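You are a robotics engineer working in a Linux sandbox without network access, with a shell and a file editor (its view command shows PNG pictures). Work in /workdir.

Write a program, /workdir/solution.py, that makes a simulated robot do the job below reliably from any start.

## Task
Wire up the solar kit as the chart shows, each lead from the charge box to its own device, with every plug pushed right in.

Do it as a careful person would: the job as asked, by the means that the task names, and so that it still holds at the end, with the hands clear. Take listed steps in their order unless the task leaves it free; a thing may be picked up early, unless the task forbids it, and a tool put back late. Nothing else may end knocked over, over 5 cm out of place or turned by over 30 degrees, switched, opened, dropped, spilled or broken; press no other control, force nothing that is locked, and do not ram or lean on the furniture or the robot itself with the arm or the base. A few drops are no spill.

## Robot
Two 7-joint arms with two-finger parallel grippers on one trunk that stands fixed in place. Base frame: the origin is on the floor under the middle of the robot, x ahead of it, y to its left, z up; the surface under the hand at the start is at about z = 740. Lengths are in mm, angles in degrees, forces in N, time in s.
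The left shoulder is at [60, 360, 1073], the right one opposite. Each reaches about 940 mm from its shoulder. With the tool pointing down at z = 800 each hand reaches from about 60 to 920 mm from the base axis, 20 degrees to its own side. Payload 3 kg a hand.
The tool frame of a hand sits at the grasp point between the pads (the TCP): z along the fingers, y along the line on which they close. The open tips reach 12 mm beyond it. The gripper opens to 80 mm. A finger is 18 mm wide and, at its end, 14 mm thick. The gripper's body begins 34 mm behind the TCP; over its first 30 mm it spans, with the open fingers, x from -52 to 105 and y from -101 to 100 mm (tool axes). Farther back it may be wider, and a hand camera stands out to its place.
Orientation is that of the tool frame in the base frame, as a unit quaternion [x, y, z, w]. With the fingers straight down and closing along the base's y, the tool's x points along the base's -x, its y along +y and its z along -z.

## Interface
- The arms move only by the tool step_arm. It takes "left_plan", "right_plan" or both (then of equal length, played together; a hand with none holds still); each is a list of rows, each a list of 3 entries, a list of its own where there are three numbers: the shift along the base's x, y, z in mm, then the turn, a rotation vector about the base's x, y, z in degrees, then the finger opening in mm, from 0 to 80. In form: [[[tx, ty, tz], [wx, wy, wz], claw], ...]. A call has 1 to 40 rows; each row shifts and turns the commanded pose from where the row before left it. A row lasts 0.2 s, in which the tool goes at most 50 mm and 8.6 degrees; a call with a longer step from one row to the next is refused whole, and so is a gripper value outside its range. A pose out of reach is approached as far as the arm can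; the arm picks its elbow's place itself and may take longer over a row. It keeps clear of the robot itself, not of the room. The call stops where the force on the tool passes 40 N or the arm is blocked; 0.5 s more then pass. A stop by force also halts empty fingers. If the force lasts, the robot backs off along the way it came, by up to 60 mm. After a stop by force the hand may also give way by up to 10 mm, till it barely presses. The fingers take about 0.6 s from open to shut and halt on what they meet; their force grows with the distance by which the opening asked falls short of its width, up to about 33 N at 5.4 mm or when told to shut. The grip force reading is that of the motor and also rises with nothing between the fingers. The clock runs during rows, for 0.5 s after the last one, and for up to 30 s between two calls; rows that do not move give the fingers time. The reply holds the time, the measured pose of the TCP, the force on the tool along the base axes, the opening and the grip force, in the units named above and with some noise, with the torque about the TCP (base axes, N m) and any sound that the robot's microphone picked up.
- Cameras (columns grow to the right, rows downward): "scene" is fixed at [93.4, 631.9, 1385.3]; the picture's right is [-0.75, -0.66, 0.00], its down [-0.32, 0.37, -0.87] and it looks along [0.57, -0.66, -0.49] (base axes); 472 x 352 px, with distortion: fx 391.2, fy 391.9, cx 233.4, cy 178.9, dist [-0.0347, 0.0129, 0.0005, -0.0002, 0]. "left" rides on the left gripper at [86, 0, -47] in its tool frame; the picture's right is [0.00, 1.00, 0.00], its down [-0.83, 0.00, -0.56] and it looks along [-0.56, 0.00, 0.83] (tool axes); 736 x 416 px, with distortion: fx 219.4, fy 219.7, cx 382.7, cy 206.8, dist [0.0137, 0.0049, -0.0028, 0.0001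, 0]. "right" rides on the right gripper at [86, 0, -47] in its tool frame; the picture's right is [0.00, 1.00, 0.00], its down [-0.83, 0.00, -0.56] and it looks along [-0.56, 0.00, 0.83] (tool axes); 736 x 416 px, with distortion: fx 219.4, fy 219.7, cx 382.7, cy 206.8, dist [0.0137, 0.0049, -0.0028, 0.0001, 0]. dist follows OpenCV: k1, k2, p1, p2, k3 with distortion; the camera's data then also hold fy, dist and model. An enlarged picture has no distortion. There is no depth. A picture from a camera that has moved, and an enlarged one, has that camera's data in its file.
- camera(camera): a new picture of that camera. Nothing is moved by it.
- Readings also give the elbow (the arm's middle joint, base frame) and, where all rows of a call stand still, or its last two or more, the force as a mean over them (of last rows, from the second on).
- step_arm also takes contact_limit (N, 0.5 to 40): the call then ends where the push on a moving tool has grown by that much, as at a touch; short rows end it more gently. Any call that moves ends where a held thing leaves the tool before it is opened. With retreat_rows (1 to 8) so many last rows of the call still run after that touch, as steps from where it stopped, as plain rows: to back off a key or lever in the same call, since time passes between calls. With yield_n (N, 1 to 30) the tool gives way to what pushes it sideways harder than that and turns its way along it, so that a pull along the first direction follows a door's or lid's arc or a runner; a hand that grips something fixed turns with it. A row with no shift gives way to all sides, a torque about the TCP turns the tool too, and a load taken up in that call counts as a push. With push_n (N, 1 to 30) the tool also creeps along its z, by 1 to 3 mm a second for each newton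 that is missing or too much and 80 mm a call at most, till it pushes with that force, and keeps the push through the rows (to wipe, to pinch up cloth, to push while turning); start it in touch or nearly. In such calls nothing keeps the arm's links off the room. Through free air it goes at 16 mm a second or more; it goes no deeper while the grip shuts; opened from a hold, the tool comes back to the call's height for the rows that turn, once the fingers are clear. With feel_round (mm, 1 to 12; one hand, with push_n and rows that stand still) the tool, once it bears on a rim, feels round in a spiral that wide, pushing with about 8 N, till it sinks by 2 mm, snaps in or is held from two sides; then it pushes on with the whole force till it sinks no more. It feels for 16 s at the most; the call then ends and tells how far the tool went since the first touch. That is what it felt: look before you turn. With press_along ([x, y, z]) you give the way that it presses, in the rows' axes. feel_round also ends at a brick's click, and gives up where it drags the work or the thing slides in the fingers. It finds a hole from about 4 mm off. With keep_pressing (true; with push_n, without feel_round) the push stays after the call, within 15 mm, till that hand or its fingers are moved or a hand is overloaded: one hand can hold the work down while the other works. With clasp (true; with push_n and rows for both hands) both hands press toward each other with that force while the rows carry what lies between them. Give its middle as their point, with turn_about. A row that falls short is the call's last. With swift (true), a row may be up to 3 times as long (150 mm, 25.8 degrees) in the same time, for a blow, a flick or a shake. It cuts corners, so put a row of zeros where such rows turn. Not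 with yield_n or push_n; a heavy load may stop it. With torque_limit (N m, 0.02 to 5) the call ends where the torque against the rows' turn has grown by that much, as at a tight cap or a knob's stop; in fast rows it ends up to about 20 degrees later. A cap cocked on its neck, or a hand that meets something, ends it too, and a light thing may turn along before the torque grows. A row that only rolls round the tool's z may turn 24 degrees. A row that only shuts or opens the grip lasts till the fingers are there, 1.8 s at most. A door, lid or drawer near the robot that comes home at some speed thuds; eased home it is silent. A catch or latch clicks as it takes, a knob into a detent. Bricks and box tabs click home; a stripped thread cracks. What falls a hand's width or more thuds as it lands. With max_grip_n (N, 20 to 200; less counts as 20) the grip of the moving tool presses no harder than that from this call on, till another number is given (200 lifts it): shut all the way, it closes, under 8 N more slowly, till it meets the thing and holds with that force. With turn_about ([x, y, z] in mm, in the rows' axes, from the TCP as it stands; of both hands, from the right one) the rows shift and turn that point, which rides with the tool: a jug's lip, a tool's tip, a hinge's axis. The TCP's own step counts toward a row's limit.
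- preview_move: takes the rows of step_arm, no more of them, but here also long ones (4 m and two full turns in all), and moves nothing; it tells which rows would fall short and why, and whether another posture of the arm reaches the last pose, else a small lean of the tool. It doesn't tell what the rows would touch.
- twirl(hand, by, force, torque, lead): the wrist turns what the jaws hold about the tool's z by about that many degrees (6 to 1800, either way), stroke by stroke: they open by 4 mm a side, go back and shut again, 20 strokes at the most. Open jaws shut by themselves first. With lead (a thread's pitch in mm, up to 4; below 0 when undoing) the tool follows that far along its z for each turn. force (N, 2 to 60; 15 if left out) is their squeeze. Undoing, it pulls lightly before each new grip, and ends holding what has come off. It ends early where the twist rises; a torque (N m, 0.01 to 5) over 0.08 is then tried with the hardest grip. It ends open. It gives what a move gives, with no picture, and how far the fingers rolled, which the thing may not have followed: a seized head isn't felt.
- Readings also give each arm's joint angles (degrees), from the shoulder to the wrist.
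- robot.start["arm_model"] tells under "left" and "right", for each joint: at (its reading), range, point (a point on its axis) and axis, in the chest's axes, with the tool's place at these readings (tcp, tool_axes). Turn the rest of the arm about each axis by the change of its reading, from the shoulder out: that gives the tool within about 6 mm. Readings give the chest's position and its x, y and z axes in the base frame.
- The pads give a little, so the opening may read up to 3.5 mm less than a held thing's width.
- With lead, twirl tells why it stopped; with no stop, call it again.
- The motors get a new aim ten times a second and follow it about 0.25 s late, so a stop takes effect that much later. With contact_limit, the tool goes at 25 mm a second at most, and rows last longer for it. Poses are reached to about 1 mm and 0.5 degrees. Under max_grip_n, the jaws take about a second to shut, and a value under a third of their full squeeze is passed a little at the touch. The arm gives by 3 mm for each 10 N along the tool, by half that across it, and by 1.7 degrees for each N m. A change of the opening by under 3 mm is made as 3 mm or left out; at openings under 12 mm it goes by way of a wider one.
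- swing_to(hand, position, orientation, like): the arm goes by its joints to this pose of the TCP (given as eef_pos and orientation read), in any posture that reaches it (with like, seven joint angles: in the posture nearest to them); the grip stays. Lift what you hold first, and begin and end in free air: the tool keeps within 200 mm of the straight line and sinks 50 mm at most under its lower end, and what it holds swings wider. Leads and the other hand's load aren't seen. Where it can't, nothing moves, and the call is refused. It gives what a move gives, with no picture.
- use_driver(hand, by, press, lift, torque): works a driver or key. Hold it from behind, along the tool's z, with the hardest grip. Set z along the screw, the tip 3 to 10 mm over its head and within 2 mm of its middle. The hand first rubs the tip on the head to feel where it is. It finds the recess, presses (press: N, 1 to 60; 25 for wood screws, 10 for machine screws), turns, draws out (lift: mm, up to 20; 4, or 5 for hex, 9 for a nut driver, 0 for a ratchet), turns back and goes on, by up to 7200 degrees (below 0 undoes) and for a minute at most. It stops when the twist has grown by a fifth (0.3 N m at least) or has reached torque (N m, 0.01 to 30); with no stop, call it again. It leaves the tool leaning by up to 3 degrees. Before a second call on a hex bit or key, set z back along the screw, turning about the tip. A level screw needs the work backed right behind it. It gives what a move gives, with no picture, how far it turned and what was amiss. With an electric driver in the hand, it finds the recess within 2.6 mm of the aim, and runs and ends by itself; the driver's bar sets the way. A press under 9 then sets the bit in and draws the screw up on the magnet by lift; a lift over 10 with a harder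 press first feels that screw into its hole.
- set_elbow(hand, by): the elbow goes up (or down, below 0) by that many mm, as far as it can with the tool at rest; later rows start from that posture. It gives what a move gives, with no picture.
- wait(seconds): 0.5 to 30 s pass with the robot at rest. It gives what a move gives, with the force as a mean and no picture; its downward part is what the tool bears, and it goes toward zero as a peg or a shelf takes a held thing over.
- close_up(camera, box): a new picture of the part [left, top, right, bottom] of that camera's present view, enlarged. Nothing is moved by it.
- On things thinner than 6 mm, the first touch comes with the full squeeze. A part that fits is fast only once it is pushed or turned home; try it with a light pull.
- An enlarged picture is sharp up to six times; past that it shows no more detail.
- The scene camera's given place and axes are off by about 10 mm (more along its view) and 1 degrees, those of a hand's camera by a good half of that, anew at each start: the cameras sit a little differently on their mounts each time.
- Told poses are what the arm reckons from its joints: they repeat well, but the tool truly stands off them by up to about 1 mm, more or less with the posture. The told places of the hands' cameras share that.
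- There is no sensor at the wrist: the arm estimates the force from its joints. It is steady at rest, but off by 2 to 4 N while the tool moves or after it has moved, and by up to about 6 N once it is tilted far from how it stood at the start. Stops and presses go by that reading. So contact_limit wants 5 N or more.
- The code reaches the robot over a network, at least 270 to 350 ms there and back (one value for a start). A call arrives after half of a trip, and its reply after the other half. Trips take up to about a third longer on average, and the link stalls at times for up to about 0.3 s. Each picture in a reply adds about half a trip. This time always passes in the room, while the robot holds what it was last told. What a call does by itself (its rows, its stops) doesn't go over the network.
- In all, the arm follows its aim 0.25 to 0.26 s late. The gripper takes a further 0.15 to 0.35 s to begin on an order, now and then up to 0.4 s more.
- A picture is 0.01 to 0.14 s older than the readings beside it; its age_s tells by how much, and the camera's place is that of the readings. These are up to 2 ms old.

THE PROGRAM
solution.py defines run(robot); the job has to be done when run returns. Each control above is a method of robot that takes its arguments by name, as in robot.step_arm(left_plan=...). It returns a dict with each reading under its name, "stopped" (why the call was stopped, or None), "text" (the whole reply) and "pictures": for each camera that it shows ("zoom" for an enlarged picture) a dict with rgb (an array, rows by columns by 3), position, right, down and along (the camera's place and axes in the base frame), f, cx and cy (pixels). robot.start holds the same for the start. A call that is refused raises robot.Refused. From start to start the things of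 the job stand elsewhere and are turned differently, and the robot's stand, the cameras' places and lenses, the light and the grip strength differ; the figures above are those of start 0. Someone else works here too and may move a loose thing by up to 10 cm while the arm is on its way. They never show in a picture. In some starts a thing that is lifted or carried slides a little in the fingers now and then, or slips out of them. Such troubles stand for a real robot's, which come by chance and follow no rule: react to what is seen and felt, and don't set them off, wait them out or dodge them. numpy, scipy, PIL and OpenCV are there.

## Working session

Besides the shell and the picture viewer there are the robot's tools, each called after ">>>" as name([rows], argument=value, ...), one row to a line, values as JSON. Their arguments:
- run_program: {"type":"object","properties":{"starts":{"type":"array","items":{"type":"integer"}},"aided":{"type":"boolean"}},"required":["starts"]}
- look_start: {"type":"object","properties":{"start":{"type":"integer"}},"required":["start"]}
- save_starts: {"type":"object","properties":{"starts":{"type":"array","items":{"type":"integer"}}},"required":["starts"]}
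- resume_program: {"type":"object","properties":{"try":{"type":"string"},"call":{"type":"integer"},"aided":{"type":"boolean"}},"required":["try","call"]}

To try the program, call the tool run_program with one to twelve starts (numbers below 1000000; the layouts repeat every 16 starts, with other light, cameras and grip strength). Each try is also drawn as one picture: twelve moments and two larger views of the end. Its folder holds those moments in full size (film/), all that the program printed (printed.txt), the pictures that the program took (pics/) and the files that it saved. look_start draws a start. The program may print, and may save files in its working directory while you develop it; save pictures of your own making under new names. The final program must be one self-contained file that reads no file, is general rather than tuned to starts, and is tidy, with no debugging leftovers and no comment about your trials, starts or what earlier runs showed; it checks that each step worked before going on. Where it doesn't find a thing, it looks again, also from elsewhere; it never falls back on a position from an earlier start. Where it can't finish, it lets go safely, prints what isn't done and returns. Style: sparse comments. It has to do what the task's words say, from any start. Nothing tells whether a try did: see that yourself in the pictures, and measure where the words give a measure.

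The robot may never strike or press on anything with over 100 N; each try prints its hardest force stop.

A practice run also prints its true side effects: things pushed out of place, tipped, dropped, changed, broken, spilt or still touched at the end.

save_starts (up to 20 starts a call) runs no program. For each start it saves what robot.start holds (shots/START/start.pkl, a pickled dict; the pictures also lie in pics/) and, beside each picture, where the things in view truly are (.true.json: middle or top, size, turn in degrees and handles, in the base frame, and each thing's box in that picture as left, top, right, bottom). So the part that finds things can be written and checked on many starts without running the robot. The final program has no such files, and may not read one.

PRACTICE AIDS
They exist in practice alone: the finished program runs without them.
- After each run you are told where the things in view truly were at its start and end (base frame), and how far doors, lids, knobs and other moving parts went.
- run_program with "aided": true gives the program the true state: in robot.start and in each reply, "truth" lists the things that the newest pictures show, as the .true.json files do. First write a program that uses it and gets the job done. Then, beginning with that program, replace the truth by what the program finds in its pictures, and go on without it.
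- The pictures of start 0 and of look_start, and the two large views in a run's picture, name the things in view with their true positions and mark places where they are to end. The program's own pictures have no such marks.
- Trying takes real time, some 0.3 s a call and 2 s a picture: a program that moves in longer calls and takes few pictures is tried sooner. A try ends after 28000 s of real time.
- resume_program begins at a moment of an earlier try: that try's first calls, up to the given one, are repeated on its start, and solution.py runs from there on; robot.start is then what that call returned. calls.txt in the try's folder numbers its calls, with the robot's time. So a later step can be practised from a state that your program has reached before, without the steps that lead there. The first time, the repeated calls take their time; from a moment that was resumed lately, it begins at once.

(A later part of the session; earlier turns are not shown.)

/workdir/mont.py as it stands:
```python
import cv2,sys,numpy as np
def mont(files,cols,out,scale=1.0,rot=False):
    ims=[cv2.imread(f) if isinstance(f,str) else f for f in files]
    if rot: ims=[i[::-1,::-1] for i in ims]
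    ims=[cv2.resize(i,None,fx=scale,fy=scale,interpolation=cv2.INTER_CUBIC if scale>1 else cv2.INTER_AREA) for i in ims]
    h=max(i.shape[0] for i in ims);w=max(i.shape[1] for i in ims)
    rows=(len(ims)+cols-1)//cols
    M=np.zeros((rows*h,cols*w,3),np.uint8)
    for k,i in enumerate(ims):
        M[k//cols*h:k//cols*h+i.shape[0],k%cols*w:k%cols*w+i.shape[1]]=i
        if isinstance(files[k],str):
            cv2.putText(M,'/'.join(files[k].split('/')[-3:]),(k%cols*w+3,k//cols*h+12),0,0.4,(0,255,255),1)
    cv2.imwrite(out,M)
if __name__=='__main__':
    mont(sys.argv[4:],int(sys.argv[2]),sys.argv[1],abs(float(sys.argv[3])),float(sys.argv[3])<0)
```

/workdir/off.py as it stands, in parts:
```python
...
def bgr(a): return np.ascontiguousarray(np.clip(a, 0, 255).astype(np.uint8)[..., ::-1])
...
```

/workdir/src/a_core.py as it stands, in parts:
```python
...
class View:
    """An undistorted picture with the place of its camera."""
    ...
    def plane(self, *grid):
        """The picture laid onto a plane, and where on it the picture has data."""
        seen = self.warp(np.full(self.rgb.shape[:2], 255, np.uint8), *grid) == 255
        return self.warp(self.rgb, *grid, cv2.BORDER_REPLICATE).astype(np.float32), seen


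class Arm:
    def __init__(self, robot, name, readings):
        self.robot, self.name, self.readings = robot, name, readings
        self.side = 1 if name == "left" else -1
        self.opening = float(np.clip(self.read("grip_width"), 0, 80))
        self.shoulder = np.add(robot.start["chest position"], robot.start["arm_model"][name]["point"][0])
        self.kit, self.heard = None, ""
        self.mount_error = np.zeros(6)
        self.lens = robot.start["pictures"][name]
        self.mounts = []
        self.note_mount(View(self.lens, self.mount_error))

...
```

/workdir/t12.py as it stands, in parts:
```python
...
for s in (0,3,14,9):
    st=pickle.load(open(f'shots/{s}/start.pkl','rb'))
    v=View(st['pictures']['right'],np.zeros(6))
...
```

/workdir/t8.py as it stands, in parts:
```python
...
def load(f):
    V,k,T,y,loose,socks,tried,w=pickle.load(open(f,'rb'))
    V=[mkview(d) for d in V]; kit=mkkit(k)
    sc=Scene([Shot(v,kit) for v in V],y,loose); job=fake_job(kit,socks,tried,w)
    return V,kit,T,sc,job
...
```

View /workdir/v/lay.png

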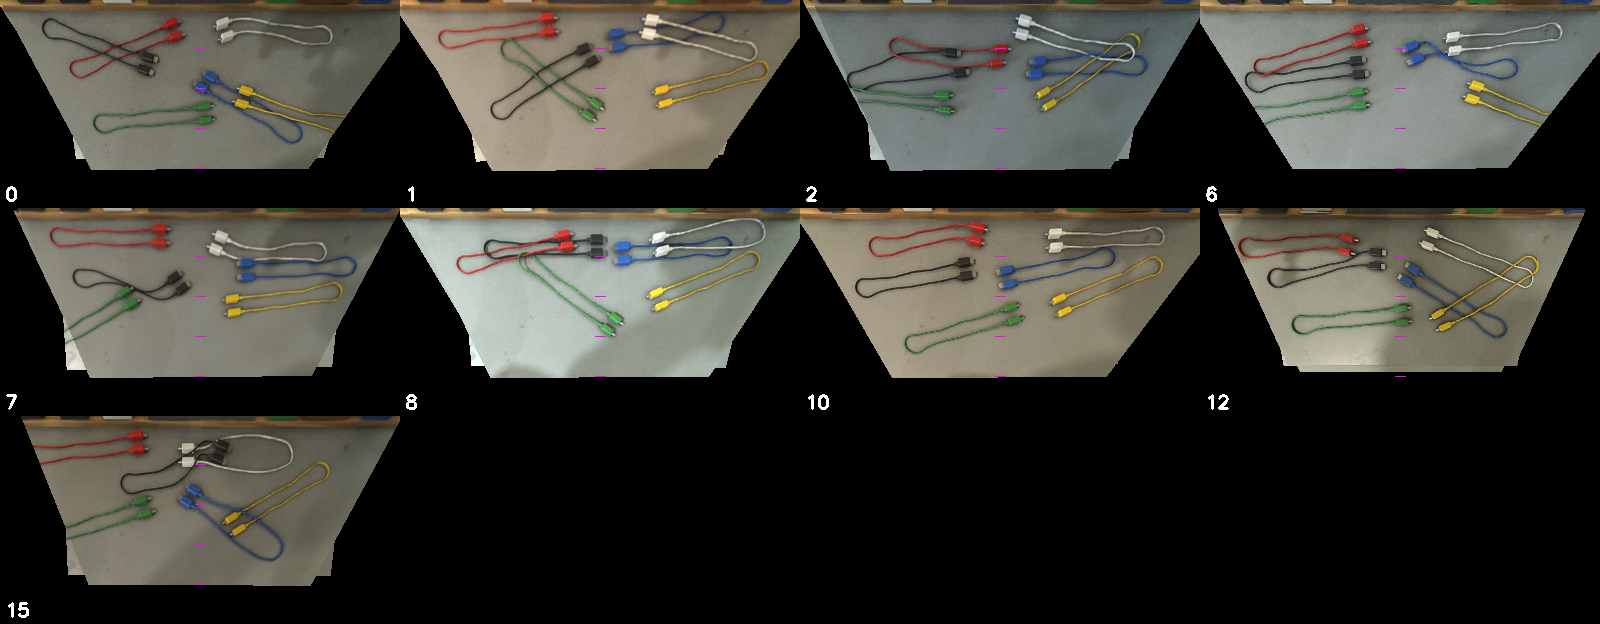

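View /workdir/start0/pics/000_scene.png

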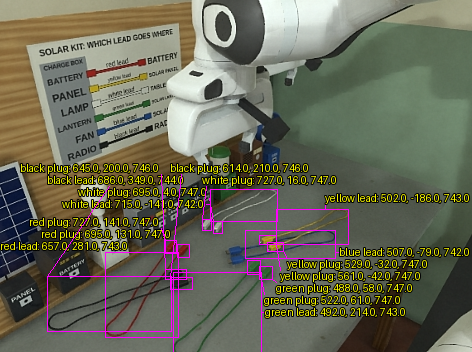

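```bash
cd /workdir && grep -B4 "not in the fingers" runs/01[34]*/dbg.txt | cut -c1-190 | sed 's/runs.//;s/.dbg.txt//' ; grep -h "left the\|slip\|thud" runs/01*/dbg.txt | head; for d in runs/014*; do echo $d $(grep -A1 " depth" $d/dbg.txt | grep -o "in hand \[[^]]*\]" | sed 's/in hand//' | tr -s ' ' | tr '\n' ' '); done
cat > t15.py <<'E'
from off import *
fs=[]
for s in (0,3,8,5,1,2):
    st=pickle.load(open(f'shots/{s}/start.pkl','rb')); k=.25; acc=np.zeros((250,500,3),np.float32)
    for cam in ('scene','right','left'):
        v=View(st['pictures'][cam],np.zeros(6))
        img,seen=v.plane(np.array([1050,1000,740.]),-Y/k,-X/k,acc.shape[:2])
        if cam=='right': seen[:,:250]=False
        if cam=='left': seen[:,250:]=False
        acc[seen]=img[seen]
    im=bgr(acc); cv2.putText(im,str(s),(5,20),0,.6,(255,255,255),2)
    for y in range(-800,801,200):
        for x in (250,450,650): cv2.circle(im,(int((1000-y)*k),int((1050-x)*k)),1,(255,0,255),-1)
    fs.append(im)
cv2.imwrite('v/lay.png',np.vstack([np.hstack(fs[i:i+3]) for i in range(0,len(fs),3)]))
E
python3 t15.py
```

```text
013_start0-1037   mv r [-352.8 -105.2   52.2] y41 t0.0 w 16.8 F [ 0  0 -1] q [-13  15  20 -10] 
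013_start0-1040   mv r [-353.1 -106.6   23.3] y42 t0.0 w 16.8 F [1 0 0] q [-10  17  16 -12] 
013_start0-1041   mv r [-353.3 -105.9   25.4] y42 t0.2 w 0.0 F [0 0 4] q [-11  16  16 -12] 
013_start0-1044   mv r [-353.5 -105.9   25.7] y42 t0.0 w 17.0 F [ 0  0 -1] q [-11  16  16 -12] 
013_start0:1044 TROUBLE the white plug is not in the fingers as it should be
--
014_start1-877   mv r [-132.2   32.5   36.5] y-5 t-0.2 w 21.9 F [1 0 1] q [ 11 -12  45  47] 
014_start1-880   mv r [-131.4   33.2   13.3] y-5 t0.1 w 21.9 F [ 0 -1  1] q [ 10 -13  42  47] 
014_start1-881   mv r [-131.5   33.1   13.3] y-5 t0.1 w 0.0 F [ 0 -1  0] q [ 10 -13  42  47] 
014_start1-883   mv r [-131.5   33.1   13.3] y-5 t0.1 w 22.1 F [ 0 -1  1] q [ 10 -13  42  47] 
014_start1:883 TROUBLE the black plug is not in the fingers as it should be
--
014_start1-901   mv r [-131.9   32.7   36.6] y-4 t-0.1 w 21.9 F [0 0 2] q [ 11 -13  44  47] 
014_start1-903   mv r [-131.8   34.1   13.5] y-5 t0.3 w 21.9 F [0 0 2] q [ 10 -13  42  48] 
014_start1-905   mv r [-131.7   34.1   13.5] y-5 t0.0 w 0.0 F [0 0 1] q [ 10 -13  43  48] 
014_start1-907   mv r [-131.7   34.1   13.6] y-5 t0.0 w 22.1 F [1 0 1] q [ 10 -13  43  48] 
014_start1:907 TROUBLE the black plug is not in the fingers as it should be
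--
014_start8-724   mv r [-109.9   -3.4   39.8] y-15 t29.8 w 19.0 F [1 0 0] q [-24 -43  11  95] 
014_start8-726   mv r [-110.2   -3.5   16.1] y-16 t29.0 w 19.0 F [1 0 1] q [-24 -42  10  96] 
014_start8-728   mv r [-110.2   -3.5   16.3] y-16 t29.1 w 5.2 F [1 0 2] q [-24 -42  10  96] 
014_start8-729   mv r [-110.2   -3.6   16.1] y-16 t29.1 w 19.0 F [ 0 -1  4] q [-24 -43  10  96] 
014_start8:729 TROUBLE the red plug is not in the fingers as it should be
1222   mv l [-237.8  -75.8   54.2] y40 t-0.3 w 0.0 F [0 0 2] q [-9 10 31 71] stopped in row 7 (left hand): the held thing left the tool
runs/014_start0 [ 6.9 -0.7 -11.4] [11.2 -0.5 -9.8] [ 6.9 -0.6 -9.1] [ 10. -0.5 -10.4] [ 7.7 -0.9 -8.3] [ 8.7 -0.9 -6.8] [ 9.1 -1. -8.3]
runs/014_start1 [ 9.6 0. -6.5] [ 9.9 -0.2 -6.7] [ 8.2 0.1 -7.5] [ 8.1 0.2 -8.6] [ 8.9 -0.1 -9.5] [ 9.6 -0.2 -9.5] [ 11.1 0.3 -14.4] [ 11.5 -0.6 -14.3] [ 7.9 -1. -6.5] [10.4 -0.3 -7.9]
runs/014_start10 [ 7.9 0.2 -9.1] [ 7.5 -0.2 -9.5] [10. 0.5 -7.9] [ 8. -0.1 -8. ] [ 7.7 0.4 -8.9] [ 7.3 0.4 -9.5] [ 8.3 0.1 -9.3] [ 7.1 0.4 -10.4] [12.2 0.4 -8.4] [ 9. 0. -7.6]
runs/014_start15 [ 8.5 -0.1 -10.4] [ 8.5 -0.3 -8.4] [11.3 -1. -7.1] [ 9.3 -1.3 -9.2] [ 7.8 -1.1 -8.9] [ 7.3 -0.6 -8.7] [ 8.2 -0.6 -7.5] [ 7.9 -0.7 -8. ] [ 9.1 -0.9 -8. ] [ 9.9 -0.2 -7.5]
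runs/014_start2 [ 8.3 0.1 -9.1] [ 7.9 0.3 -8.5] [ 8.8 0.6 -7.9] [ 8.5 0.2 -8.9] [ 9.3 0.4 -8.7] [ 8.5 0.4 -9.4] [ 8.4 0.7 -8.3] [ 8.7 0.5 -7.8] [ 8.1 1. -10.8] [12.6 0.3 -7.6]
runs/014_start6 [ 9.5 0.5 -7.9] [ 8.5 0.1 -7.3] [ 9.8 0.5 -8.1] [ 8.9 0.1 -8.5] [ 9.6 0.3 -9.2] [ 9.5 0.3 -8.1] [ 8. 0.3 -8.5] [15.8 0.8 -8.4]
runs/014_start7 [ 8.4 0.7 -7.7] [ 8.5 1. -9.4] [ 7.7 -0.2 -8.4]
runs/014_start8 [ 8.6 -1. -8.4] [ 9.3 0.3 -7.7] [ 7. -0.6 -8.1] [11.7 -1.1 -8.8] [ 9.2 -1. -7.3] [ 8. 0.2 -6.5] [ 9.4 -0.5 -7.3]
```

View /workdir/v/lay.png

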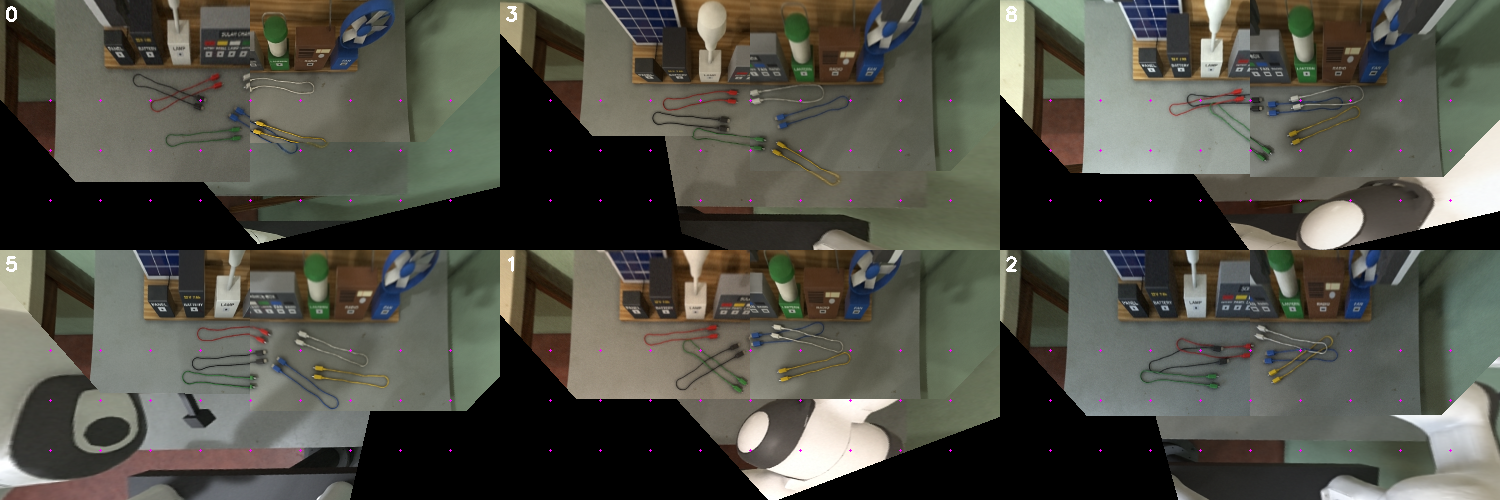

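```bash
cd /workdir
cp -r src old/src_014; python3 mont.py v/m.png 2 0.9 shots/0/pics/000_left.png shots/5/pics/000_left.png shots/5/pics/000_right.png shots/8/pics/000_right.png; python3 - <<'E'
import json,glob
n=set()
for f in glob.glob('shots/*/pics/*.true.json'):
    d=json.load(open(f))
    for t in (d if isinstance(d,list) else d.get('things',[])): n.add(t['name'])
print(n)
E
```

```text
{'black lead', 'yellow lead', 'green plug', 'white plug', 'black plug', 'red plug', 'red lead', 'yellow plug', 'green lead', 'white lead', 'blue lead'}
```

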